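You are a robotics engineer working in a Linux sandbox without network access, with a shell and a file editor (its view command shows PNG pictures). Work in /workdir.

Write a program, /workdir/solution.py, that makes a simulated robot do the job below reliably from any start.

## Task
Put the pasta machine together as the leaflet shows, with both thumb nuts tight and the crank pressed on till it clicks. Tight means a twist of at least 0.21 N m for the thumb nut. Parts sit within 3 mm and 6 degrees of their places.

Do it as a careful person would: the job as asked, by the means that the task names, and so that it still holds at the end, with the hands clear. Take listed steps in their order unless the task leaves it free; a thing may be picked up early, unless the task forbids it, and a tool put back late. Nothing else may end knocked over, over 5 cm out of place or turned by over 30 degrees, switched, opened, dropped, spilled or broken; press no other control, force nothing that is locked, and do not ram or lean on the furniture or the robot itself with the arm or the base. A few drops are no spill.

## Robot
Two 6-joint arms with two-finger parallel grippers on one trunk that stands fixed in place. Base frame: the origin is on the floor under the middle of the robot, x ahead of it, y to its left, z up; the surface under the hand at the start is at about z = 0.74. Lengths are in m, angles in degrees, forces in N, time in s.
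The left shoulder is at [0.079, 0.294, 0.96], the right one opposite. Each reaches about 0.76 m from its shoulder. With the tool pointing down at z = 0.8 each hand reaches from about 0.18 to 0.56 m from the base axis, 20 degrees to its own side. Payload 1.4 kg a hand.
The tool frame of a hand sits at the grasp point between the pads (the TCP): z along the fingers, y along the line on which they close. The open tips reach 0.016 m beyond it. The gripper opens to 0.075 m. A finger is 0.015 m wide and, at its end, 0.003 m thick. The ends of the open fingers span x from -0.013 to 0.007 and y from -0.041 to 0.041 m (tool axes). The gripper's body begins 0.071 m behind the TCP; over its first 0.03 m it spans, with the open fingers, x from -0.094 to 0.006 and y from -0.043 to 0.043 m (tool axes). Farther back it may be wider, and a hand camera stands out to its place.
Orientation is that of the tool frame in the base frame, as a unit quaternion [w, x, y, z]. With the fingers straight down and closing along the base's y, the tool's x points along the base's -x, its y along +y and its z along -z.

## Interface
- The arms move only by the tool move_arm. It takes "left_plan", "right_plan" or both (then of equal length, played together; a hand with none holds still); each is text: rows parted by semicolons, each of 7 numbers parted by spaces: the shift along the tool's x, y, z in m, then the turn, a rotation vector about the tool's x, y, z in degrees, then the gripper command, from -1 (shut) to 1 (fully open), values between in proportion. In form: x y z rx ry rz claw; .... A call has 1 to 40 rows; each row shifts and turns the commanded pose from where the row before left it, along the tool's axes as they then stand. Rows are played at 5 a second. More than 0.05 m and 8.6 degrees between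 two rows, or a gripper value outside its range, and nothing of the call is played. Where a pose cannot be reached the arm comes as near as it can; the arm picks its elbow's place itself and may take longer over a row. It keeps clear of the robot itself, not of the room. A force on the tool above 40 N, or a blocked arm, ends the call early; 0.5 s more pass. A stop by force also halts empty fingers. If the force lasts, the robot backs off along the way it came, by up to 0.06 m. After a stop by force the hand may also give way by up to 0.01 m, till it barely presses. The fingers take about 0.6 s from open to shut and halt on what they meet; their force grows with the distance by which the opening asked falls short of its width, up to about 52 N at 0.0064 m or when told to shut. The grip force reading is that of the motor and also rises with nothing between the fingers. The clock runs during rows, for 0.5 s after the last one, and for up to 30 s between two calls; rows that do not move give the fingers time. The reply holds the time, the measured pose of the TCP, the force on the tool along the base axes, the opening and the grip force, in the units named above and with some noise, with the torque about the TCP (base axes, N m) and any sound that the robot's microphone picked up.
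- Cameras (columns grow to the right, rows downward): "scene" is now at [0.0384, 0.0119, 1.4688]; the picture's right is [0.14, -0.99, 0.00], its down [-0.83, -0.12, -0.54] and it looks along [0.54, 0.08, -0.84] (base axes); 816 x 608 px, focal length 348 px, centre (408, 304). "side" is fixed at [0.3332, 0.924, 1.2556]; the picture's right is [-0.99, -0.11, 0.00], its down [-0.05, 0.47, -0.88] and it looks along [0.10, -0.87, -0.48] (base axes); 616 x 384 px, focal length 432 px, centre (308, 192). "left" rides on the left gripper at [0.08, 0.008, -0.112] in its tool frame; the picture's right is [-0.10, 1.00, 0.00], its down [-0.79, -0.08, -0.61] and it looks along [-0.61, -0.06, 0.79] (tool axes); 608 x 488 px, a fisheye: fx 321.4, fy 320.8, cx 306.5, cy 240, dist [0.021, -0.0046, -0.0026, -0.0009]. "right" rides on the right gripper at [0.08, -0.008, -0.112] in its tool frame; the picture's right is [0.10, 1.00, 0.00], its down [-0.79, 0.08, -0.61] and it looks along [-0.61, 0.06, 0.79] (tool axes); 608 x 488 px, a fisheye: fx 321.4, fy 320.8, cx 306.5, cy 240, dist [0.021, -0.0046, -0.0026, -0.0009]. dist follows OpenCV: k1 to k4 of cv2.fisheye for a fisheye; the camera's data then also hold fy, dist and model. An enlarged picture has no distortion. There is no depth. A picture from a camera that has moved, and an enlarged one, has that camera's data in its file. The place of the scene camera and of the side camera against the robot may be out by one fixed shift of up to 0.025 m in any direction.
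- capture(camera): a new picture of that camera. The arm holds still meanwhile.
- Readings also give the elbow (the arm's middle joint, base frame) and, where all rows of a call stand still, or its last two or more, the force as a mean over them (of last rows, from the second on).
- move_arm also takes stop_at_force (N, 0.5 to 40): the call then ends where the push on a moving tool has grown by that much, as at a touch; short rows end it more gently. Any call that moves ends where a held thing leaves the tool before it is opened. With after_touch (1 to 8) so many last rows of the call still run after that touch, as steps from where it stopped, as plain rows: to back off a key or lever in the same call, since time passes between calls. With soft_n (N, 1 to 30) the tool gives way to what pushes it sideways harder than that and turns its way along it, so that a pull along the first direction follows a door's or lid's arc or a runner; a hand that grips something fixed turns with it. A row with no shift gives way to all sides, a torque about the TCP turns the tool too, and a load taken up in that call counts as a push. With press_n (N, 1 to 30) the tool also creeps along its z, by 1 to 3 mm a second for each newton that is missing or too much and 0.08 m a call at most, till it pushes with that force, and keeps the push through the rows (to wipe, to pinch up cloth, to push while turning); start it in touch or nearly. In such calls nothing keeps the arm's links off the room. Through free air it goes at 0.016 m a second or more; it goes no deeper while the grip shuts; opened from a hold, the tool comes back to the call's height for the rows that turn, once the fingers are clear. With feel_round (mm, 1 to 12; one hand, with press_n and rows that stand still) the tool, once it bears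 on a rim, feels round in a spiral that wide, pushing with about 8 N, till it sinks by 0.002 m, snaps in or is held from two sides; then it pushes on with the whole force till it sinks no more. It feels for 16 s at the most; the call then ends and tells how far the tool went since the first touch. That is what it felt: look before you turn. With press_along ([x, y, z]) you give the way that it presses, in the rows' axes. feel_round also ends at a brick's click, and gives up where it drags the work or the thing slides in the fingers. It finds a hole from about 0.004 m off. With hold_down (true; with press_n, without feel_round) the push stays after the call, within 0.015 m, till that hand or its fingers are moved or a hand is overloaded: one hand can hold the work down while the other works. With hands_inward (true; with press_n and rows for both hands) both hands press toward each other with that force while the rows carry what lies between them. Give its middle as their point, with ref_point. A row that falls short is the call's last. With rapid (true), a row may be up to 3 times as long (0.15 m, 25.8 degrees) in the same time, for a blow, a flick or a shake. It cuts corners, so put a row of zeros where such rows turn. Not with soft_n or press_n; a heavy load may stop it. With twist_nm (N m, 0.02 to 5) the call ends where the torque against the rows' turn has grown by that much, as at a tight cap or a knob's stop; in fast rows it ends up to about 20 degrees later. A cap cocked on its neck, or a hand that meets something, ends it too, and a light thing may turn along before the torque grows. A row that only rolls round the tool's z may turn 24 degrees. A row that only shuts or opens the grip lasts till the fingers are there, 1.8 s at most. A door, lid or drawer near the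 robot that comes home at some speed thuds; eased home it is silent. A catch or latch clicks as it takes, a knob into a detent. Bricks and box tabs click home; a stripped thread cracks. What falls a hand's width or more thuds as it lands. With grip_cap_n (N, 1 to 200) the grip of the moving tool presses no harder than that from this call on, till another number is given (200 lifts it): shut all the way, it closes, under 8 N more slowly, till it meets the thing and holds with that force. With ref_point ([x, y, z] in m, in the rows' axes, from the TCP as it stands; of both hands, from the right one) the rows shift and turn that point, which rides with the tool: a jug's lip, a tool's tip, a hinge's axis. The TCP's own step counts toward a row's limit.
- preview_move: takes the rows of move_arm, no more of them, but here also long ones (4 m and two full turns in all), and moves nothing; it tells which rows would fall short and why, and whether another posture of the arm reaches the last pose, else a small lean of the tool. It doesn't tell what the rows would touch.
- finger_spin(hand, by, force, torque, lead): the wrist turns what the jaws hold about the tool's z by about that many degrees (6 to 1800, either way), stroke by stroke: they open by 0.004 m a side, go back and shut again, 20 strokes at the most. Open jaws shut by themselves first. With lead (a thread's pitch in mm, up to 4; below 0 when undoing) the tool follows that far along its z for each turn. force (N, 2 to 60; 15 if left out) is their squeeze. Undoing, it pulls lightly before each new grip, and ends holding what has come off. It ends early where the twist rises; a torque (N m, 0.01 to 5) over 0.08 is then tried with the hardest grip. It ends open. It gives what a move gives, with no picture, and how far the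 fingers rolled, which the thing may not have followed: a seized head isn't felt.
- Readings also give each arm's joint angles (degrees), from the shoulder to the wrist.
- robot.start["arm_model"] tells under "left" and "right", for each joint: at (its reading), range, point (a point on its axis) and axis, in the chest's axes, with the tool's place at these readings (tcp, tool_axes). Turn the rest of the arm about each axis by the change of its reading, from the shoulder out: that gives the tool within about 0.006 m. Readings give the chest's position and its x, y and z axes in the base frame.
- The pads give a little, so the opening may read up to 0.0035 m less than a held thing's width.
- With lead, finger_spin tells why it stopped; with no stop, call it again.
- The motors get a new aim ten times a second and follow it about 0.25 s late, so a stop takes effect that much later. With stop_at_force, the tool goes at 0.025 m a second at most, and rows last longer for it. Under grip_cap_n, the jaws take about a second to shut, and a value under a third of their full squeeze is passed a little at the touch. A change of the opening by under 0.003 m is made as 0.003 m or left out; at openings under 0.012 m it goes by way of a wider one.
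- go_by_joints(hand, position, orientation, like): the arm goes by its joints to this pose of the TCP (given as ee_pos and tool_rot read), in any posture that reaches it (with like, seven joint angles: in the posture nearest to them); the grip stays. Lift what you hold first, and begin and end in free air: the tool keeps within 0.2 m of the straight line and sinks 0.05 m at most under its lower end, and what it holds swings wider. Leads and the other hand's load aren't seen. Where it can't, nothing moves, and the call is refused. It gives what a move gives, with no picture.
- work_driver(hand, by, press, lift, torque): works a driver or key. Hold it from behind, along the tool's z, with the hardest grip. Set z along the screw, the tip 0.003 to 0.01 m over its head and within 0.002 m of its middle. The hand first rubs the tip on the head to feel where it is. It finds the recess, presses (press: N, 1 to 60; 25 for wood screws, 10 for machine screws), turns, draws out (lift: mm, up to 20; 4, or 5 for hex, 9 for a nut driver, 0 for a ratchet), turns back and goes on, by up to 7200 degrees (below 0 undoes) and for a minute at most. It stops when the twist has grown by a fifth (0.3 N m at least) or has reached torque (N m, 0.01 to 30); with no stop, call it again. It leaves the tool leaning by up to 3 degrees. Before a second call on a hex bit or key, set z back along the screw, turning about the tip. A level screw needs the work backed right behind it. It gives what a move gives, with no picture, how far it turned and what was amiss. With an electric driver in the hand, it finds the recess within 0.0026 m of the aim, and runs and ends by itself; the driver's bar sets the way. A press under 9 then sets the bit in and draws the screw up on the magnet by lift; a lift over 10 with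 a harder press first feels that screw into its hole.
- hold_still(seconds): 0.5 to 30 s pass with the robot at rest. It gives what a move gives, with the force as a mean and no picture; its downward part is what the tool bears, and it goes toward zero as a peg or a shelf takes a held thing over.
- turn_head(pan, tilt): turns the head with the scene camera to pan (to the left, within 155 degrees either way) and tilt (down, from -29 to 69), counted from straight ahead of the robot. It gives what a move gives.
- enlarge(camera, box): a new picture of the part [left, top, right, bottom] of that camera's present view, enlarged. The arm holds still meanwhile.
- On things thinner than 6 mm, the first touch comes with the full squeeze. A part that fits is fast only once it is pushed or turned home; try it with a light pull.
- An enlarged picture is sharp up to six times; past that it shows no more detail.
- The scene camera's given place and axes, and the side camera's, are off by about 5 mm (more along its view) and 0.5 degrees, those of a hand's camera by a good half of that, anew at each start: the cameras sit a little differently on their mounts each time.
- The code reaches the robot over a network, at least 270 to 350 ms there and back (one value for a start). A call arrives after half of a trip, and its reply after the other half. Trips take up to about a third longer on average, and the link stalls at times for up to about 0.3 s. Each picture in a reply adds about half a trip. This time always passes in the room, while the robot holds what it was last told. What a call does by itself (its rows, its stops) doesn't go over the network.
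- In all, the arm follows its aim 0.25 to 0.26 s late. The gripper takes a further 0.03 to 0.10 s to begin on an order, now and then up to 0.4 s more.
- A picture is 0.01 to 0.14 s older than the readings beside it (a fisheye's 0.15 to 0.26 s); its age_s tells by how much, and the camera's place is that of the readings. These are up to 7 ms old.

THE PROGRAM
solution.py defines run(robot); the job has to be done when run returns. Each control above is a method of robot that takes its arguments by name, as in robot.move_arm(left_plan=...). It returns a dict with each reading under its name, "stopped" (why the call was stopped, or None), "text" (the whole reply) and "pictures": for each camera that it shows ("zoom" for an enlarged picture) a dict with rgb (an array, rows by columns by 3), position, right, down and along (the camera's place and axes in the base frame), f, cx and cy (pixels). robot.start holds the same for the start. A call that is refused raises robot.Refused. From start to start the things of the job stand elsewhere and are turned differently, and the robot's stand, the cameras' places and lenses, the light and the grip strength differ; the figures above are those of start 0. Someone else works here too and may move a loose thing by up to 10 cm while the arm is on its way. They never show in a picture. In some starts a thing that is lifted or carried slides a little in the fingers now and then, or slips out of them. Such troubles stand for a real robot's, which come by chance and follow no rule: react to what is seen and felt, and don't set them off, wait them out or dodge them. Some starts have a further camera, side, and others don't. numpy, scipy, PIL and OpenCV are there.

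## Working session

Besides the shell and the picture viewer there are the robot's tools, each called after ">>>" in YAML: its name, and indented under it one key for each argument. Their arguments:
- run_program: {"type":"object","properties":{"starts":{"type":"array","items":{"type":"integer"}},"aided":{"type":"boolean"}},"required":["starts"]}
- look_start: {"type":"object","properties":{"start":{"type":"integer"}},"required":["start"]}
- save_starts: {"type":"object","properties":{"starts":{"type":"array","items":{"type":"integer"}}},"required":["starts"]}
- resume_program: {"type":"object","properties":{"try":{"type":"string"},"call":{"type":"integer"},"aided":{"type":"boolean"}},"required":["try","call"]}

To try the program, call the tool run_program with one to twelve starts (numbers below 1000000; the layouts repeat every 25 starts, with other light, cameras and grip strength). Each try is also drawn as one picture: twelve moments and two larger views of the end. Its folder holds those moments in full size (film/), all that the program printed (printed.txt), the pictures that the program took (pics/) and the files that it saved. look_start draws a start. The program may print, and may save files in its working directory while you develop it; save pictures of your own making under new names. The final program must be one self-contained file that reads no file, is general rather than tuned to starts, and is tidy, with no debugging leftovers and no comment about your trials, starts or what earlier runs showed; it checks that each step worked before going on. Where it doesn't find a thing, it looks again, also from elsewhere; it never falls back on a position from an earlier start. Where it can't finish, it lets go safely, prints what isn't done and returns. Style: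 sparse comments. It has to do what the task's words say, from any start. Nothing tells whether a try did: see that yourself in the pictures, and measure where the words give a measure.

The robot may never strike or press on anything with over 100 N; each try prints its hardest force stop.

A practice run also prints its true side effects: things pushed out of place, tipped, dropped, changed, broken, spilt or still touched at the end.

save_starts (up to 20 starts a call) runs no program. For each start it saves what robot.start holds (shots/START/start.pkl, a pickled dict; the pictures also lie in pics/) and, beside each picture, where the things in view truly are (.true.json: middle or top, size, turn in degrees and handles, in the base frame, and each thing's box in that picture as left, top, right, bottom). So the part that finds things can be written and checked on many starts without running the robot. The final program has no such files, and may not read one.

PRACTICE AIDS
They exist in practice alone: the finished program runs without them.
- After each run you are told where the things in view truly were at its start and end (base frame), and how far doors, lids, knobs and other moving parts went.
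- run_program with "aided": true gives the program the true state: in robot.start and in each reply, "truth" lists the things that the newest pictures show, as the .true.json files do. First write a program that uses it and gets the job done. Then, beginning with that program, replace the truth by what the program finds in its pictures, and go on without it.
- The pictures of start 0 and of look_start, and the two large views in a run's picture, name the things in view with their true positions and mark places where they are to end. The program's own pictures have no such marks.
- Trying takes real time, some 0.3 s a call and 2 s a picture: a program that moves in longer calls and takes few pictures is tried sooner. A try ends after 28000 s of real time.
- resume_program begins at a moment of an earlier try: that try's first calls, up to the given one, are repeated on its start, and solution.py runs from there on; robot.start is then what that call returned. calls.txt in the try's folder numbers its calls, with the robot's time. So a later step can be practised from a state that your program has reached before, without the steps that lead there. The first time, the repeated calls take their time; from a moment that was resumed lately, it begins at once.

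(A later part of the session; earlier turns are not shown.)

```bash
cd /workdir; cat src/20_vision.py src/25_search.py
```

```text
# ---------------------------------------------------------------- pictures

COLOURED = (RED, BRASS, BLACK, STEEL)


def likeness(colours, material):
    """How well colours, taken relative to that of the mats, suit a material."""
    red, green, blue = np.moveaxis(np.log(colours + 0.05), -1, 0)
    pink, warm = red + blue - 2 * green, red - blue
    if material == RED:
        return ramp(pink, 0.3, 0.6) * ramp(warm, 0.1, 0.4)
    if material == BRASS:
        return ramp(-pink, 0.05, 0.3) * ramp(warm, 0.15, 0.4)
    if material == BLACK:
        return ramp(-green, 0.4, 0.9) * ramp(-warm, -0.6, -0.3)
    if material == WOOD:
        return ramp(green, 0.15, 0.45) * ramp(warm, 0.15, 0.35) * ramp(-np.abs(pink + 0.08), -0.3, -0.15)
    if material == CREAM:
        return ramp(-np.abs(warm - 0.22), -0.24, -0.14) * ramp(-np.abs(pink - 0.01), -0.18, -0.1) * ramp(green, -0.5, 0.7)
    if material == MAT:
        return ramp(green - red, -0.16, -0.06) * ramp(-np.abs(blue - green), -0.25, -0.12) * ramp(-np.abs(green), -0.8, -0.4)
    if material == WHITE:
        return ramp(green, 0.15, 0.45) * ramp(-np.abs(warm - 0.1), -0.45, -0.25)
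    return ramp(-np.abs(pink - 0.22), -0.2, -0.12) * ramp(-np.abs(warm - 0.03), -0.35, -0.2)


class View:
    """One picture with its lens; pose has the columns right, down, along and position."""

    def __init__(self, picture, white=np.ones(3)):
        self.image = cv2.GaussianBlur(picture["rgb"].astype(np.float32), (0, 0), 0.7)
        self.focal = np.array([picture["f"], picture.get("fy", picture["f"])])
        self.centre = np.array([picture["cx"], picture["cy"]]) - 0.5
        self.dist = picture["dist"] if picture.get("model") == "fisheye" else None
        u, _, vt = np.linalg.svd(np.c_[picture["right"], picture["down"], picture["along"]])
        self.pose = pose(u @ vt, picture["position"])
        self.white = np.float32(white)
        self.noise = 1.5 + 1.5 * float(np.median(np.abs(np.diff(self.image[::4], axis=1)).sum(2)))
        self.cache = {}

    def placed(self, M):
        view = copy.copy(self)
        view.pose = M
        return view

    def halved(self, times):
        if times <= 0:
            return self
        if "half" not in self.cache:
            view = self.cache["half"] = copy.copy(self)
            view.image, view.focal, view.centre = cv2.pyrDown(self.image), self.focal / 2, self.centre / 2
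            view.cache = {}
        return self.cache["half"].placed(self.pose).halved(times - 1)

    def cropped(self, pixel, half):
        view = copy.copy(self)
        left, top = np.clip(pixel - half, 0, np.array(self.image.shape[1::-1]) - 32).astype(int)
        right, bottom = np.maximum(pixel + half, 32).astype(int)
        view.image = self.image[top:bottom, left:right].copy()
        view.centre, view.cache = self.centre - (left, top), {}
        return view

    def scale(self, point):
        return self.focal[0] / max(norm(point - self.pose[:3, 3]), 0.08)

    def bend(self, t):
        return t * np.polyval([*self.dist[::-1], 1], t * t)

    def project(self, points):
        if self.dist is None:
            return points[:, :2] / np.maximum(points[:, 2:], 1e-4) * self.focal + self.centre
        r = np.hypot(points[:, 0], points[:, 1]) + 1e-12
        t = np.minimum(np.arctan2(r, points[:, 2]), 1.4)
        return points[:, :2] * (self.bend(t) / r)[:, None] * self.focal + self.centre

    def pixels(self, points):
        return self.project((np.atleast_2d(points) - self.pose[:3, 3]) @ self.pose[:3, :3])

    def rays(self, pixels):
        p = (np.atleast_2d(pixels) - self.centre) / self.focal
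        if self.dist is None:
            return unit(np.c_[p, np.ones(len(p))]) @ self.pose[:3, :3].T
        grid = np.linspace(0, 1.4, 400)
        t = np.interp(np.hypot(p[:, 0], p[:, 1]), self.bend(grid), grid)
        return np.c_[unit(p) * np.sin(t)[:, None], np.cos(t)] @ self.pose[:3, :3].T

    def on_plane(self, pixels, z):
        rays = self.rays(pixels)
        return self.pose[:3, 3] + rays * ((z - self.pose[2, 3]) / np.minimum(rays[:, 2:], -0.01))

    def shows(self, pixels, margin=3):
        ok = np.all((pixels > margin) & (pixels < np.array(self.image.shape[1::-1]) - 1 - margin), axis=-1)
        return ok & (np.linalg.norm((pixels - self.centre) / self.focal, axis=-1) < (9 if self.dist is None else 1.03))

    def colours(self, pixels):
        maps = pixels.reshape(len(pixels), -1, 2).astype(np.float32)
        found = cv2.remap(self.image, maps, None, cv2.INTER_LINEAR, borderMode=cv2.BORDER_REPLICATE)
        return found.reshape(*pixels.shape[:-1], 3)

    def like(self, material):
        if material not in self.cache:
            self.cache[material] = likeness(self.image / self.white, material)
        return self.cache[material]

    def ridges(self):
        """How much of an edge there is near each pixel, for eight directions of its normal."""
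        if "ridges" not in self.cache:
            gx, gy = (cv2.Sobel(self.image, cv2.CV_32F, a, 1 - a, scale=0.25) for a in (1, 0))
            xx, yy, xy = ((a * b).sum(2) for a, b in ((gx, gx), (gy, gy), (gx, gy)))
            layers = []
            for phi in np.arange(8) * np.pi / 4:
                lead = np.maximum((xx - yy) * np.float32(np.cos(phi)) + xy * np.float32(2 * np.sin(phi)), 0)
                layer = (lead / (xx + yy + 1e-3)) ** 2 * lead / (lead + np.float32((4 * self.noise) ** 2))
                layers.append((layer + cv2.dilate(layer, np.ones((3, 3), np.uint8))) / 2)
            self.cache["ridges"] = np.array(layers)
        return self.cache["ridges"]


def trace(bodies, eye, rays):
    """What rays meet first among bodies, each given as (shape, pose)."""
    depth, normal = np.full(len(rays), np.inf), np.zeros_like(rays)
    material, owner = np.full(len(rays), OTHER), np.full(len(rays), -1)
    for index, (shape, M) in enumerate(bodies):
        t, n, m = shape.cast(apply(inv(M), eye), rays @ M[:3, :3])
        nearer = t < depth
        depth[nearer], normal[nearer], material[nearer], owner[nearer] = t[nearer], n[nearer], m[nearer], index
    return depth, normal, material, owner


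Outline = namedtuple("Outline", "points pixels normals materials weights")


def outline(view, shape, M, others=(), step=5):
    """The visible edges of a shape at pose M, with the material on either side of each."""
    eye, scale = view.pose[:3, 3], view.scale(apply(M, shape.middle))
    points, tangents = shape.edges(apply(inv(M), eye), np.clip(step / scale, shape.size / 70, shape.size / 12))
    seen = apply(M, points)
    pixels = view.pixels(seen)
    along = view.pixels(apply(M, points + 1e-4 * tangents)) - pixels
    length = np.linalg.norm(along, axis=1) / (1e-4 * scale)
    keep = view.shows(pixels) & (length > 0.2)
    points, pixels, distance = points[keep], pixels[keep], np.linalg.norm(seen[keep] - eye, axis=1)
    normals = unit(along[keep] @ [[0, 1], [-1, 0]])
    reach = normals * ((0.6 * MM + shape.size / 300) * view.focal[0] / distance)[:, None]
    found = trace([(shape, M), *others], eye, view.rays(np.vstack([pixels - reach, pixels + reach])))
    depth, normal, material, owner = (a.reshape(2, len(points), *a.shape[1:]) for a in found)
    behind = np.minimum(depth - distance, 1)
    own = (owner == 0) & (np.abs(behind) < 7 * MM)
    contrast = material[0] != material[1]
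    crease = (np.abs((normal[0] * normal[1]).sum(1)) < 0.8) | (np.abs(behind[0] - behind[1]) > 7 * MM)
    weights = np.minimum(length[keep], 1) * np.where(contrast, 1, np.where(material[0] == BLACK, 0.15, 0.5))
    keep = own.any(0) & (own | (behind > -2 * MM)).all(0) & (contrast | crease)
    return Outline(points[keep], pixels[keep], normals[keep], material.T[keep], weights[keep])


# ---------------------------------------------------------------- fitting shapes to pictures

def peaks(profiles):
    a, b, c = profiles[:, :-2], profiles[:, 1:-1], profiles[:, 2:]
    peak = (b > a) & (b >= c)
    return peak, np.where(peak, 0.5 * (a - c) / np.minimum(a - 2 * b + c, -1e-6), 0)


def sides(line):
    """For each telling material, the outline points that border it, and on which side it lies."""
    for material in COLOURED:
        sign = np.diff((line.materials == material).astype(int), axis=1)[:, 0]
        rows = np.flatnonzero(sign * (line.materials.min(1) == material))
        if len(rows):
            yield material, rows, sign[rows]


def edge_candidates(view, line, reach):
    """Offsets along each outline point's normal at which an edge lies, and how well each suits."""
    steps = np.arange(-reach - 3, reach + 4)
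    pixels = line.pixels[:, None] + steps[None, :, None] * line.normals[:, None]
    aside = 1.5 * (line.normals @ [[0, -1], [1, 0]])[:, None]
    left, middle, right = (view.colours(pixels + k * aside) for k in (-1, 0, 1))
    colours = (left + middle + right) / 3
    slope = np.linalg.norm(colours[:, 3:-1] - colours[:, 1:-3], axis=2)
    across = np.linalg.norm(right - left, axis=2)[:, 3:-3] / 1.5
    peak, offsets = peaks(slope)
    power = slope[:, 1:-1] ** 2
    suits = peak * power / (power + (3 * view.noise) ** 2) * (power / (power + across ** 2 + 1e-6)) ** 2
    for material, rows, sign in sides(line):
        like = likeness(colours[rows] / view.white, material)
        rise = sign[:, None] * (like[:, 4:] + like[:, 3:-1] - like[:, 1:-3] - like[:, :-4]) / 2
        peak, finer = peaks(rise)
        rise = rise[:, 1:-1]
        plain, tinted = suits[rows] * np.clip(0.35 + 0.9 * rise, 0.1, 1), 0.7 * peak * np.maximum(rise, 0) ** 2
        tinted *= cv2.dilate(plain, np.ones((1, 5), np.uint8)) < 0.6
        suits[rows], offsets[rows] = np.maximum(plain, tinted), np.where(tinted > plain, finer, offsets[rows])
    return steps[3:-3] + offsets, suits


def nudged(M, middle, step):
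    centre, R = apply(M, middle), expm(step[3:])
    return pose(R, centre + step[:3] - R @ centre) @ M


Fit = namedtuple("Fit", "pose support evidence information")


def fit(view, shape, M, spread, others=(), blur=2 * MM, finest=0.2 * MM, anchor=None):
    """Draws a shape onto the picture's edges; spread (3 x mm, 3 x degrees) says how far it may lie from anchor."""
    anchor = M if anchor is None else anchor
    prior = np.diag((np.array(spread) * ([MM] * 3 + [np.pi / 180] * 3)) ** -2.0)
    scale = view.scale(apply(M, shape.middle))
    finest = max(finest, shape.roughness, 0.9 / scale)
    stages = np.geomspace(max(blur, finest), finest, 2 + int(1.5 * np.log2(max(blur / finest, 1))))
    for width in stages:
        level = max(0, int(np.log2(width * scale / 1.2)))
        small, sigma = view.halved(level), width * scale / 2 ** level
        line = outline(small, shape, M, others)
        if len(line.points) < 8:
            return Fit(M, 0.0, 0.0, prior * 0)
        offsets, suits = edge_candidates(small, line, int(3 * sigma) + 2)
        J = np.stack([((small.pixels(apply(nudged(M, shape.middle, 1e-5 * e), line.points)) - line.pixels)
                       * line.normals).sum(1) / 1e-5 for e in np.eye(6)], 1)
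        away = np.r_[apply(M, shape.middle) - apply(anchor, shape.middle), logm(M @ inv(anchor))]
        step = np.zeros(6)
        for _ in range(6):
            shares = suits * np.exp(-0.5 * ((offsets - (J @ step)[:, None]) / sigma) ** 2)
            total = shares.sum(1)
            weights = 0.3 * line.weights * total / (total + 0.15) / sigma ** 2
            information = J.T @ (J * weights[:, None])
            aims = (shares * offsets).sum(1) / (total + 1e-9)
            step = np.linalg.solve(information + prior, J.T @ (weights * aims) - prior @ away)
        M = nudged(M, shape.middle, step)
    support = float(np.average(shares.max(1), weights=line.weights))
    return Fit(M, support, (support - 0.25) * np.sqrt(line.weights.sum()), information)


def slide(view, shape, M, reach, others=(), grain=None):
    """The best place for a shape within reach of M, by shifts in the picture alone, and its score."""
    centre = apply(M, shape.middle)
    small = view.halved(int(round(np.log2((grain or min(shape.size / 45, shape.girth / 12)) * view.scale(centre)))))
    line = outline(small, shape, M, others, step=2.5)
    if len(line.points) < 8:
        return M, 0.0
    n = int(reach * small.scale(centre)) + 1
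    moves = np.mgrid[-n:n + 1, -n:n + 1].reshape(2, -1).T
    moves = moves[np.hypot(*moves.T) <= n]
    height, width = small.image.shape[:2]

    def under(layer, pixels, first=0):
        x, y = np.round(pixels).astype(np.int32).T
        index = (first * height + y) * width + x
        return layer.take(index[None] + (moves[:, 1] * width + moves[:, 0])[:, None], mode="clip")

    bins = np.round(np.arctan2(line.normals[:, 1], line.normals[:, 0]) * 8 / np.pi).astype(np.int32) % 8
    suits = under(small.ridges(), line.pixels, bins)
    for material, rows, sign in sides(line):
        inward = 1.4 * sign[:, None] * line.normals[rows]
        rise = np.subtract(*(under(small.like(material), line.pixels[rows] + k * inward) for k in (1, -1)))
        suits[:, rows] = np.maximum(suits[:, rows] * np.clip(0.35 + 0.9 * rise, 0.1, 1), 0.8 * rise)
    scores = suits @ line.weights / line.weights.sum()
    ray = small.rays(small.pixels(centre) + moves[scores.argmax()])[0]
    eye = view.pose[:3, 3]
    return shift(eye + ray * norm(centre - eye) - centre) @ M, float(scores.max())


def refine(view, shape, M, spread, others=(), reach=8 * MM, blur=1.5 * MM):
    """Fits a shape from where it is expected and from the best place nearby, and keeps the better."""
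    starts = (M, slide(view, shape, M, reach, others)[0])
    return max((fit(view, shape, start, spread, others, blur, anchor=M) for start in starts), key=lambda f: f.evidence)
# ---------------------------------------------------------------- searching a picture

def covered(view, bodies, margin=0):
    mask = np.zeros(view.image.shape[:2], np.uint8)
    for shape, M in bodies:
        for solid in shape.solids:
            corners = view.pixels(apply(M, list(itertools.product(*zip(solid.lo - margin, solid.hi + margin)))))
            if np.abs(corners).max() < 2e4:
                cv2.fillConvexPoly(mask, cv2.convexHull(np.round(corners).astype(np.int32)), 1)
    return mask


def seeds(view, kind, region, known, count):
    """The pixels within a region of the table that look most like a part of this kind."""
    size = kind.shape.size
    ring = view.pixels(np.c_[region, np.full(len(region), MAT_Z)])
    scale = view.scale(view.on_plane(np.array(view.image.shape[1::-1]) / 2, MAT_Z)[0])
    level = max(0, int(round(np.log2(size * scale / 45))))
    small, width = view.halved(level), size * scale / 2 ** level
    free = cv2.fillPoly(np.zeros(small.image.shape[:2], np.uint8), [np.int32(ring.clip(-2e4, 2e4) / 2 ** level)], 1)
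    free = np.float32(free > covered(small, known, MM))
    like, girth = small.like(kind.colour), kind.girth * width / size
    field = (cv2.GaussianBlur(like * free, (0, 0), girth / 3) - 0.8 * cv2.GaussianBlur(like, (0, 0), girth)) * free
    for _ in range(count):
        _, value, _, peak = cv2.minMaxLoc(field)
        if value < 0.03:
            return
        cv2.circle(field, peak, int(girth) + 1, 0, -1)
        yield np.array(peak) * 2.0 ** level


def lying(kind, R, xy, floor):
    """The pose of a part that lies turned by R with its middle over xy."""
    skin = apply(R, kind.shape.skin() - kind.shape.middle)
    return shift(*xy, floor + kind.lift - skin[:, 2].min()) @ R @ shift(-kind.shape.middle)


def lying_at(view, kind, R, pixel, floor):
    height = apply(lying(kind, R, (0, 0), 0), kind.shape.middle)[2]
    xy = view.on_plane(pixel, MAT_Z + height)[0, :2]
    return lying(kind, R, view.on_plane(pixel, floor(xy) + height)[0, :2], floor(xy))


def agreement(view, shape, M, others):
    """How well the colours inside a shape's outline suit its materials."""
    points = apply(M, shape.skin(shape.size / 16))
    pixels = view.pixels(points + 0.1 * (apply(M, shape.middle) - points))
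    pixels = pixels[view.shows(pixels)]
    _, _, material, owner = trace([(shape, M), *others], view.pose[:3, 3], view.rays(pixels))
    mine = (owner == 0) & (material != HOLE)
    if mine.sum() < 0.35 * len(points):
        return 0.0
    colours, material = view.colours(pixels[mine]) / view.white, material[mine]
    return float(np.mean([likeness(colours[material == m], m).mean() for m in set(material)]))


def overlaps(shape, M, bodies):
    skin = apply(M, shape.skin())
    return any(np.mean(other.distance(apply(inv(N), skin)) < 0.5 * MM) > 0.15 for other, N in bodies)


def identify(view, kind, pixel, floor, others, tilt=8):
    """The pose that best explains the picture round a pixel, with its merit."""
    shape, trials = kind.shape, []
    view, ray = view.cropped(pixel, 1.1 * shape.size * view.scale(view.on_plane(pixel, MAT_Z)[0]) + 20), view.rays(pixel)
    pixel = view.pixels(view.pose[:3, 3] + ray)[0]
    near = [(s, M) for s, M in others if norm(view.pixels(apply(M, s.middle))[0] - pixel)
            < 0.6 * (s.size + shape.size) * view.scale(apply(M, s.middle))]
    for R in kind.attitudes(6 if shape.size > 4 * kind.girth else 12):
        M, score = slide(view, shape, lying_at(view, kind, R, pixel, floor), 0.35 * shape.size, near)
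        trials.append((score, R, M))
    trials.sort(key=lambda trial: -trial[0])
    trials = trials[:3] + [next(t for t in trials if angle(t[1][2, :3], rest[2, :3]) < 1) for rest in kind.rests]
    best = (0.0, None)
    for _, R, M in {trial[0]: trial for trial in trials}.values():
        M = lying_at(view, kind, R, view.pixels(apply(M, shape.middle))[0], floor)
        found = fit(view, shape, M, (30, 30, 3, tilt, tilt, 15), near, blur=shape.size / 35, finest=shape.size / 300)
        merit = found.support * (0.2 + 0.8 * agreement(view, shape, found.pose, near))
        if merit > best[0] and not overlaps(shape, found.pose, near):
            best = (merit, found.pose)
    return best


def search(view, kind, count, region, floor, known, tilt=8):
    """Poses for parts of a kind, the best first, each with its merit."""
    found, kept = [], []
    for pixel in seeds(view, kind, region, known, 3 * count + 7):
        sure = [(kind.shape, M) for merit, M in kept if merit > 0.45]
        if len(sure) >= count:
            break
        if trace(sure, view.pose[:3, 3], view.rays(pixel))[3][0] >= 0:
            continue
        found.append(identify(view, kind, pixel, floor, known, tilt))
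        kept = []
        for merit, M in sorted((f for f in found if f[0] > 0), key=lambda f: -f[0]):
            if not overlaps(kind.shape, M, [(kind.shape, other) for _, other in kept]):
                kept.append((merit, M))
    return kept


def plan_view(view, centre, half, grain, hidden):
    """Points of a grid on the mats' level, the colour at each, and whether it can be seen."""
    axis = np.arange(-half, half, grain)
    points = np.stack(np.meshgrid(centre[0] + axis, centre[1] + axis, [MAT_Z]), -1)[:, :, 0]
    pixels = view.pixels(points.reshape(-1, 3)).reshape(*points.shape[:2], 2)
    blocked = cv2.remap(covered(view, hidden), pixels.astype(np.float32), None, cv2.INTER_NEAREST)
    return points, view.colours(pixels), view.shows(pixels) & (blocked == 0)


def mat_colour(view, centre, hidden):
    """The mats are the least red stretch of the table."""
    _, colours, seen = plan_view(view, centre, 0.5, 0.01, hidden)
    colours = colours[seen] + 3
    colours = colours[np.abs(np.log(colours[:, 1] / np.median(colours[:, 1])) - 0.1) < 0.5]
    order = np.argsort(colours[:, 0] * np.maximum(1, colours[:, 2] / colours[:, 1]) ** 3 / colours[:, 1])
    return np.float32(np.median(colours[order[:len(order) // 12]], 0) - 3)


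def find_mats(view, centre, hidden):
    grain, shape = 4 * MM, SHAPES["mat"]
    points, colours, seen = plan_view(view, centre, 0.75, grain, hidden)
    like = np.float32(np.where(seen, likeness(colours / view.white, MAT), 0.4))
    offsets = np.stack(np.meshgrid(*[np.arange(-62, 63) * grain] * 2), -1)
    scores = []
    for yaw in range(0, 180, 3):
        out = (np.abs(offsets @ turn(Z, yaw)[:2, :2]) - shape.hi[:2]).max(-1)
        inside, rim, band = out < 0, (out < 0) & (out > -0.016), (out > 0) & (out < 0.016)
        scores.append(cv2.filter2D(like, -1, np.float32(inside / inside.sum() + rim / rim.sum() - 2 * band / band.sum())))
    best, mats = np.max(scores, 0) * (np.linalg.norm(points[..., :2] - centre, axis=-1) < 0.55), []
    for _ in range(2):
        peak = np.unravel_index(best.argmax(), best.shape)
        M = pose(turn(Z, 3 * np.argmax([s[peak] for s in scores])), (*points[peak][:2], TABLE_Z))
        mats.append((float(best[peak]), fit(view, shape, M, (4, 4, 2, 0.5, 0.5, 2), hidden, blur=4 * MM).pose))
        best[np.linalg.norm(points - points[peak], axis=-1) < 0.3] = 0
    return mats
```

```bash
cd /workdir; cat src/30_kin.py src/35_hand.py src/40_arm.py
```

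```text
# ---------------------------------------------------------------- arm geometry

def spin(k, angles):
    """Rotations about axis k, one for each angle (degrees), as poses."""
    c, s = np.cos(np.radians(angles)), np.sin(np.radians(angles))
    i, j = (k + 1) % 3, (k + 2) % 3
    M = np.zeros(np.shape(angles) + (4, 4))
    M[..., k, k] = M[..., 3, 3] = 1
    M[..., i, i], M[..., j, j], M[..., j, i], M[..., i, j] = c, c, s, -s
    return M


class Linkage:
    """Six joints in degrees: swing, shoulder, elbow, wrist pitch, wrist yaw and roll."""

    SHOULDER, UPPER, FORE, WRIST, TCP = 0.02, 0.264, (0.245, 0.06), 0.074, (0.044, 0, 0.1663)
    AXES = (2, 1, 1, 1, 2, 0)
    LISTED = [0, 1, 3, 4, 5, 6]
    STIFFNESS = np.radians([80, 80, 80, 10, 10, 10])

    def __init__(self, start, name):
        model, side = start["arm_model"][name], 1 if name == "right" else -1
        self.base = np.r_[model["point"][0][:2], model["point"][1][2]] + np.round(start["chest position"], 3)
        self.signs, self.zeros = np.array([side, 1, 1, 1, -side, side]), np.array([0, 0, 90, 0, 90, 0])
        self.low, self.high = np.sort([self.from_listed(ends) for ends in np.array(model["range"]).T], axis=0)
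        self.links = [shift(self.base), shift(self.SHOULDER, 0, 0), shift(0, 0, self.UPPER),
                      shift(self.FORE[0], 0, self.FORE[1]), shift(self.WRIST, 0, 0), np.eye(4)]
        self.tool = turn(Y, 90) @ shift(self.TCP)

    def from_listed(self, angles):
        return (np.asarray(angles)[self.LISTED] - self.zeros) * self.signs

    def chain(self, q):
        frames = [np.eye(4)]
        for i, (link, k) in enumerate(zip(self.links, self.AXES)):
            frames.append(frames[-1] @ link @ spin(k, q[..., i]))
        return frames[1:]

    def forward(self, q):
        return self.chain(q)[-1] @ self.tool

    def deflection(self, q, force, point):
        """How far the joints' commands must lead for the hand to exert a force at a point (tool axes)."""
        frames = self.chain(q)
        place = apply(frames[-1] @ self.tool, point)
        return np.array([M[:3, k] @ np.cross(place - M[:3, 3], force) for M, k in zip(frames, self.AXES)]) / self.STIFFNESS

    def inverse(self, T):
        """Joint angles for tool poses, and how many degrees they keep from the joints' ends."""
        wrist = T[..., :3, 3] - T[..., :3, :3] @ self.TCP - self.base
        swung = np.degrees(np.arctan2(wrist[..., 1], wrist[..., 0]))
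        R = spin(2, -swung)[..., :3, :3] @ T[..., :3, :3]
        y, z = R[..., 1], R[..., 2]
        pitch = np.arctan2(-z[..., 2], z[..., 0])
        out = np.hypot(wrist[..., 0], wrist[..., 1]) - self.SHOULDER - self.WRIST * np.cos(pitch)
        up = wrist[..., 2] + self.WRIST * np.sin(pitch)
        span, fore = np.hypot(out, up), np.hypot(*self.FORE)
        cosine = (self.UPPER ** 2 + span ** 2 - fore ** 2) / (2 * self.UPPER * span)
        shoulder = np.arctan2(out, up) - np.arccos(np.clip(cosine, -1, 1))
        slope = (np.arctan2(self.UPPER * np.cos(shoulder) - up, out - self.UPPER * np.sin(shoulder))
                 + np.arctan2(self.FORE[1], self.FORE[0]))
        top = np.stack([np.sin(pitch), 0 * pitch, np.cos(pitch)], -1)
        roll = np.arctan2((y * top).sum(-1), (y * np.cross(top, z)).sum(-1))
        angles = [shoulder, slope - shoulder, pitch - slope, np.arcsin(np.clip(z[..., 1], -1, 1)), roll]
        q = wrap(np.stack([swung, *np.degrees(angles)], -1))
        return q, np.where(cosine < 1, self.margin(q), -90)

    def margin(self, q):
        stretch = (q[..., 2] + 66) / 2
        return np.minimum(np.minimum(q - self.low, self.high - q).min(-1), stretch)
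# ---------------------------------------------------------------- the hand's shape

FINGER_SECTIONS = ((16, -7, 3), (-10, -29, 7), (-40, -58, 17), (-55, -94, 22), (-72, -94, 22))
PALM = [Box((-94, 7), (-43, 43), (-101, -69), HAND), Rod(2, (-44, 0), (-140, -101), 33, HAND),
        Box((-85, -3), (-42, 42), (-205, -135), HAND)]
CAMERA = [Box((70, 110), (-24, 24), (-137, -96), HAND), Box((-15, 75), (-8, 8), (-130, -110), HAND)]
LINKS = [Shape([Rod(2, (0, 0), (-100, 25), 42, OTHER)]),
         Shape([Box((-25, 25), (-32, 32), (-20, 180), OTHER), Box((-32, 32), (-44, 44), (180, 295), OTHER)]),
         Shape([Box((-25, 90), (-44, 44), (0, 85), OTHER), Box((90, 275), (-32, 32), (35, 85), OTHER)]),
         Shape([Box((-25, 105), (-38, 38), (-30, 65), OTHER)])]
FULL_GAP = 75 * MM


def finger(inner, side=1, extra=0):
    rings = [((back - extra, 6.5 + extra), sorted([side * (inner - extra / 2), side * (inner + thick + extra)]),
              z + extra * (z > 0)) for z, back, thick in FINGER_SECTIONS]
    return [Taper(a, b, HAND) for a, b in zip(rings, rings[1:])]


def hand_shape(opening):
    """The hand as it hides things from its camera, a little larger than life."""
    return Shape(PALM + [solid for side in SIDES for solid in finger(opening / MM / 2, side, 2)])


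class Field:
    """Distances from some solids, tabulated."""

    def __init__(self, solids, grain, reach):
        shape = Shape(solids)
        self.lo, self.grain = shape.lo - reach, grain
        grid = np.stack(np.meshgrid(*map(np.arange, self.lo, shape.hi + reach, [grain] * 3), indexing="ij"), -1)
        self.table = np.float32([shape.distance(layer.reshape(-1, 3)).reshape(layer.shape[:2]) for layer in grid])

    def __call__(self, *coordinates):
        index = [np.clip((c - lo) / self.grain + 0.5, 0, n - 1).astype(np.int32)
                 for c, lo, n in zip(coordinates, self.lo.tolist(), self.table.shape)]
        return self.table[tuple(index)]


FINGER_FIELD, BODY_FIELD = Field(finger(0), MM, 30 * MM), Field(PALM + CAMERA, 3 * MM, 40 * MM)


def in_tool(tools, points):
    tools, points = np.float32(tools), np.float32(points)
    return tools[:, :3, :3].transpose(0, 2, 1) @ (points.T[None] - tools[:, :3, 3:])


def clearance(tools, narrow, wide, points):
    """How near the points come to the hand at each tool pose, with its opening between narrow and wide."""
    room = np.full(len(tools), 0.03)
    narrow, wide = (np.broadcast_to(np.float32(v) / 2, len(tools))[:, None] for v in (narrow, wide))
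    for i in range(0, len(tools) if len(points) else 0, 40):
        part = slice(i, i + 40)
        x, y, z = in_tool(tools[part], points).transpose(1, 0, 2)
        out = np.abs(y) - np.clip(np.abs(y), narrow[part], wide[part])
        room[part] = np.minimum(FINGER_FIELD(x, out, z).min(1), BODY_FIELD(x, y, z).min(1) - 3 * MM)
    return room


def extremes(tools, wide):
    """The hand's outermost points at each tool pose; the first eight are the finger tips'."""
    tips = np.array([(x, s * y, z, s) for z, back, thick in (FINGER_SECTIONS[0], FINGER_SECTIONS[3])
                     for x in (back, 6.5) for y in (0, thick) for s in SIDES])
    rest = np.vstack([Shape([solid]).corners for solid in (PALM[0], PALM[2], CAMERA[0])])
    local = np.vstack([tips[:, :3] * MM, rest]) + np.multiply.outer(
        np.broadcast_to(wide, len(tools)) / 2, np.outer(np.r_[tips[:, 3], np.zeros(len(rest))], Y))
    return local @ tools[:, :3, :3].transpose(0, 2, 1) + tools[:, None, :3, 3]
# ---------------------------------------------------------------- moving and looking

class Trouble(Exception):
    """A move or a check has failed; the step may be tried again."""


class Missing(Trouble):
    """A part is not where it was seen."""


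class Lost(Trouble):
    """A part has slipped out of the hand."""


class Link:
    def __init__(self, robot):
        self.robot, self.reading = robot, dict(robot.start)

    def call(self, control, **arguments):
        reply = getattr(self.robot, control)(**arguments)
        self.reading.update({key: value for key, value in reply.items() if key != "pictures"})
        return reply

    def picture(self, camera, box=None):
        if box is None:
            return self.call("capture", camera=camera)["pictures"][camera]
        return self.call("enlarge", camera=camera, box=[int(v) for v in box])["pictures"]["zoom"]


class Arm(Linkage):
    """An arm with its calibration: a shift of the base, joint offsets, and the camera's seat on the hand."""

    SPREAD = np.r_[[0.012] * 3, [1.5] * 3, [4] * 3, [0.0025] * 3, [0.006] * 3]
    PLAY, STICK = 0.15, 0.2

    def __init__(self, link, name):
        super().__init__(link.robot.start, name)
        self.link, self.name = link, name
        self.errors, self.calibrated = np.zeros(15), False
        self.read = self.reading()
        self.command, self.sag, self.way, self.slack = self.read.copy(), np.zeros(6), np.zeros(6), 0.0
        self.lens = View(link.robot.start["pictures"][name])
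        self.mount = inv(self.forward(self.read)) @ self.lens.pose
        self.white, self.claw, self.load = np.float32([120, 125, 120]), 1.0, None

    def value(self, key):
        return np.array(self.link.reading[f"{self.name}_{key}"])

    def reading(self):
        """The joint angles, sharpened by the tool's pose, which is read more finely."""
        q = self.from_listed(self.value("joint angles"))
        T = pose(Rotation.from_quat(np.roll(self.value("tool_rot"), -1)).as_matrix(), self.value("ee_pos"))
        back, weights = inv(self.forward(q)), np.repeat([1e4, 1e3], 3)
        J = np.array([untwist(back @ A) * weights / 0.01 for A in self.forward(q + 0.01 * np.eye(6))]).T
        return q + np.linalg.solve(J.T @ J + np.eye(6) / 0.04 ** 2, J.T @ (untwist(back @ T) * weights))

    def update(self):
        before, self.read = self.read, self.reading()
        self.slack = float(np.clip(self.slack - (self.read - before)[0], -self.PLAY, self.PLAY))

    @property
    def q(self):
        return self.read + self.slack * np.eye(6)[0]

    @property
    def opening(self):
        return float(self.value("finger_gap"))

    def tool_at(self, q, errors=None):
        errors = self.errors if errors is None else errors
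        return shift(errors[:3]) @ self.forward(q + errors[3:9])

    def camera_at(self, q, errors=None):
        errors = self.errors if errors is None else errors
        return self.tool_at(q, errors) @ self.mount @ twist(errors[9:])

    @property
    def pose(self):
        return self.tool_at(self.q)

    def bodies(self):
        return [*zip(LINKS, self.chain(self.q)), (Shape(hand_shape(self.opening).solids + CAMERA), self.pose)]

    def solve(self, T):
        q, margin = self.inverse(shift(-self.errors[:3]) @ T)
        q = q - self.errors[3:9]
        return q, np.where(margin > -90, self.margin(q), -90)

    def rows(self, commands):
        rows, last = [], self.command
        for q in commands:
            for n in itertools.count(1):
                poses = self.forward(np.linspace(last, q, n + 1))
                steps = np.array([untwist(inv(A) @ B) for A, B in zip(poses, poses[1:])])
                steps[:, 3:] = np.degrees(steps[:, 3:])
                if np.all(np.linalg.norm(steps.reshape(-1, 2, 3), axis=2) < (0.045, 8.3)):
                    break
            rows += [" ".join(f"{v:.6f}" for v in (*step, self.claw)) for step in steps]
            last = q
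        return rows

    def play(self, commands, **options):
        """Plays commanded joint angles, and tells why that was cut short, if it was."""
        rows = self.rows(commands)
        self.command = np.array(commands[-1])
        for first in range(0, len(rows), 40):
            reply = self.link.call("move_arm", **{f"{self.name}_plan": "; ".join(rows[first:first + 40])}, **options)
            self.update()
            track(self)  #dev
            stopped = reply["stopped"] or next((key for key in reply if "out of reach" in key), None)
            if stopped:
                self.command, self.way = self.read + self.sag + self.bearing(self.read), np.zeros(6)
                return stopped
        return None

    def follow(self, path, forces=None, **options):
        """Takes the joints along a path, leading each by its sag, its friction, and the forces to exert on the way."""
        commands, last = [], self.q
        for q, exerted in zip(path, forces or itertools.repeat(())):
            self.way = np.where(np.abs(q - last) > 0.06, np.sign(q - last), self.way)
            commands.append(q + self.sag + self.lead() + self.bearing(q, exerted))
            last = q
        return self.play(commands, **options)

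    def bearing(self, q, forces=()):
        if self.load:
            kind = self.load.part.kind
            forces = [*forces, (WEIGHTS[kind.name] * Z, apply(self.load.pose, kind.shape.middle))]
        return sum(self.deflection(q, force, point) for force, point in forces)

    def lead(self):
        return self.way * (self.STICK + self.PLAY * np.eye(6)[0])

    def joints(self, poses):
        q, margin = self.solve(np.asarray(poses))
        if np.min(margin) < 0.5:
            raise Trouble(f"out of the {self.name} arm's reach")
        return q

    def straight(self, T, step=0.02, start=None):
        """Joint angles along the straight way to a pose."""
        start = self.pose if start is None else start
        distance, degrees = gap(start, T)
        n = int(max(distance / step, degrees / 7)) + 1
        return self.joints([blend(start, T, (i + 1) / n) for i in range(n)])

    def run(self, path, within=2 * MM, tries=3):
        """Follows a path through free air and corrects the end by the readings."""
        goal = path[-1]
        for _ in range(tries):
            stopped = self.follow(path)
            if stopped:
                raise Trouble(f"the {self.name} arm was stopped: {stopped}")
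            miss = goal - self.q
            self.sag = self.sag + np.clip(miss, -3, 3) * np.where(np.abs(miss) > 0.3, 1, 0.7)
            distance, degrees = gap(self.pose, self.tool_at(goal))
            if distance < within and degrees < 0.6 + 300 * within:
                return
            path = [goal]

    def go(self, T, within=2 * MM, step=0.02, tries=3):
        self.run(self.straight(T, step), within, tries)

    def touch(self, T, direction, beyond, step=0.004):
        """Moves to a pose at which something should be met, and aims a little beyond it."""
        return self.follow(self.straight(shift(direction * beyond) @ T, step))

    def set_opening(self, opening):
        self.claw = float(np.clip(2 * opening / FULL_GAP - 1, -1, 1))

    def grip(self, opening, **options):
        self.set_opening(opening)
        self.play([self.command], **options)

    def look(self, points=None):
        """A picture from the hand, enlarged round some points, and the hand as it stands in it."""
        box = None
        if points is not None:
            pixels = self.lens.placed(self.camera_at(self.q)).pixels(points)
            size = np.array(self.lens.image.shape[1::-1])
            middle = np.clip((pixels.min(0) + pixels.max(0)) / 2, 70, size - 70)
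            half = np.clip(np.ptp(pixels, axis=0) / 2 + 8, 55, 190)
            box = [*np.maximum(middle - half, 0), *np.minimum(middle + half, size)]
        picture = self.link.picture(self.name, box)
        self.update()
        return View(picture, self.white).placed(self.camera_at(self.q)), (hand_shape(self.opening), self.pose)

    def calibrate(self, sights, shape, F):
        """Fits the errors to sights of a shape at pose F: joint angles with its pose as the camera saw it."""
        def residuals(scaled):
            rows = [scaled]
            for q, seen in sights:
                M = self.camera_at(q, scaled * self.SPREAD) @ seen
                rows += [(apply(M, shape.middle) - apply(F, shape.middle)) / (0.8 * MM), logm(M @ inv(F)) / 0.003]
            return np.concatenate(rows)

        best = least_squares(residuals, self.errors / self.SPREAD, loss="soft_l1", f_scale=2.5)
        self.errors = best.x * self.SPREAD
        return best.fun[15:].reshape(-1, 6)
```

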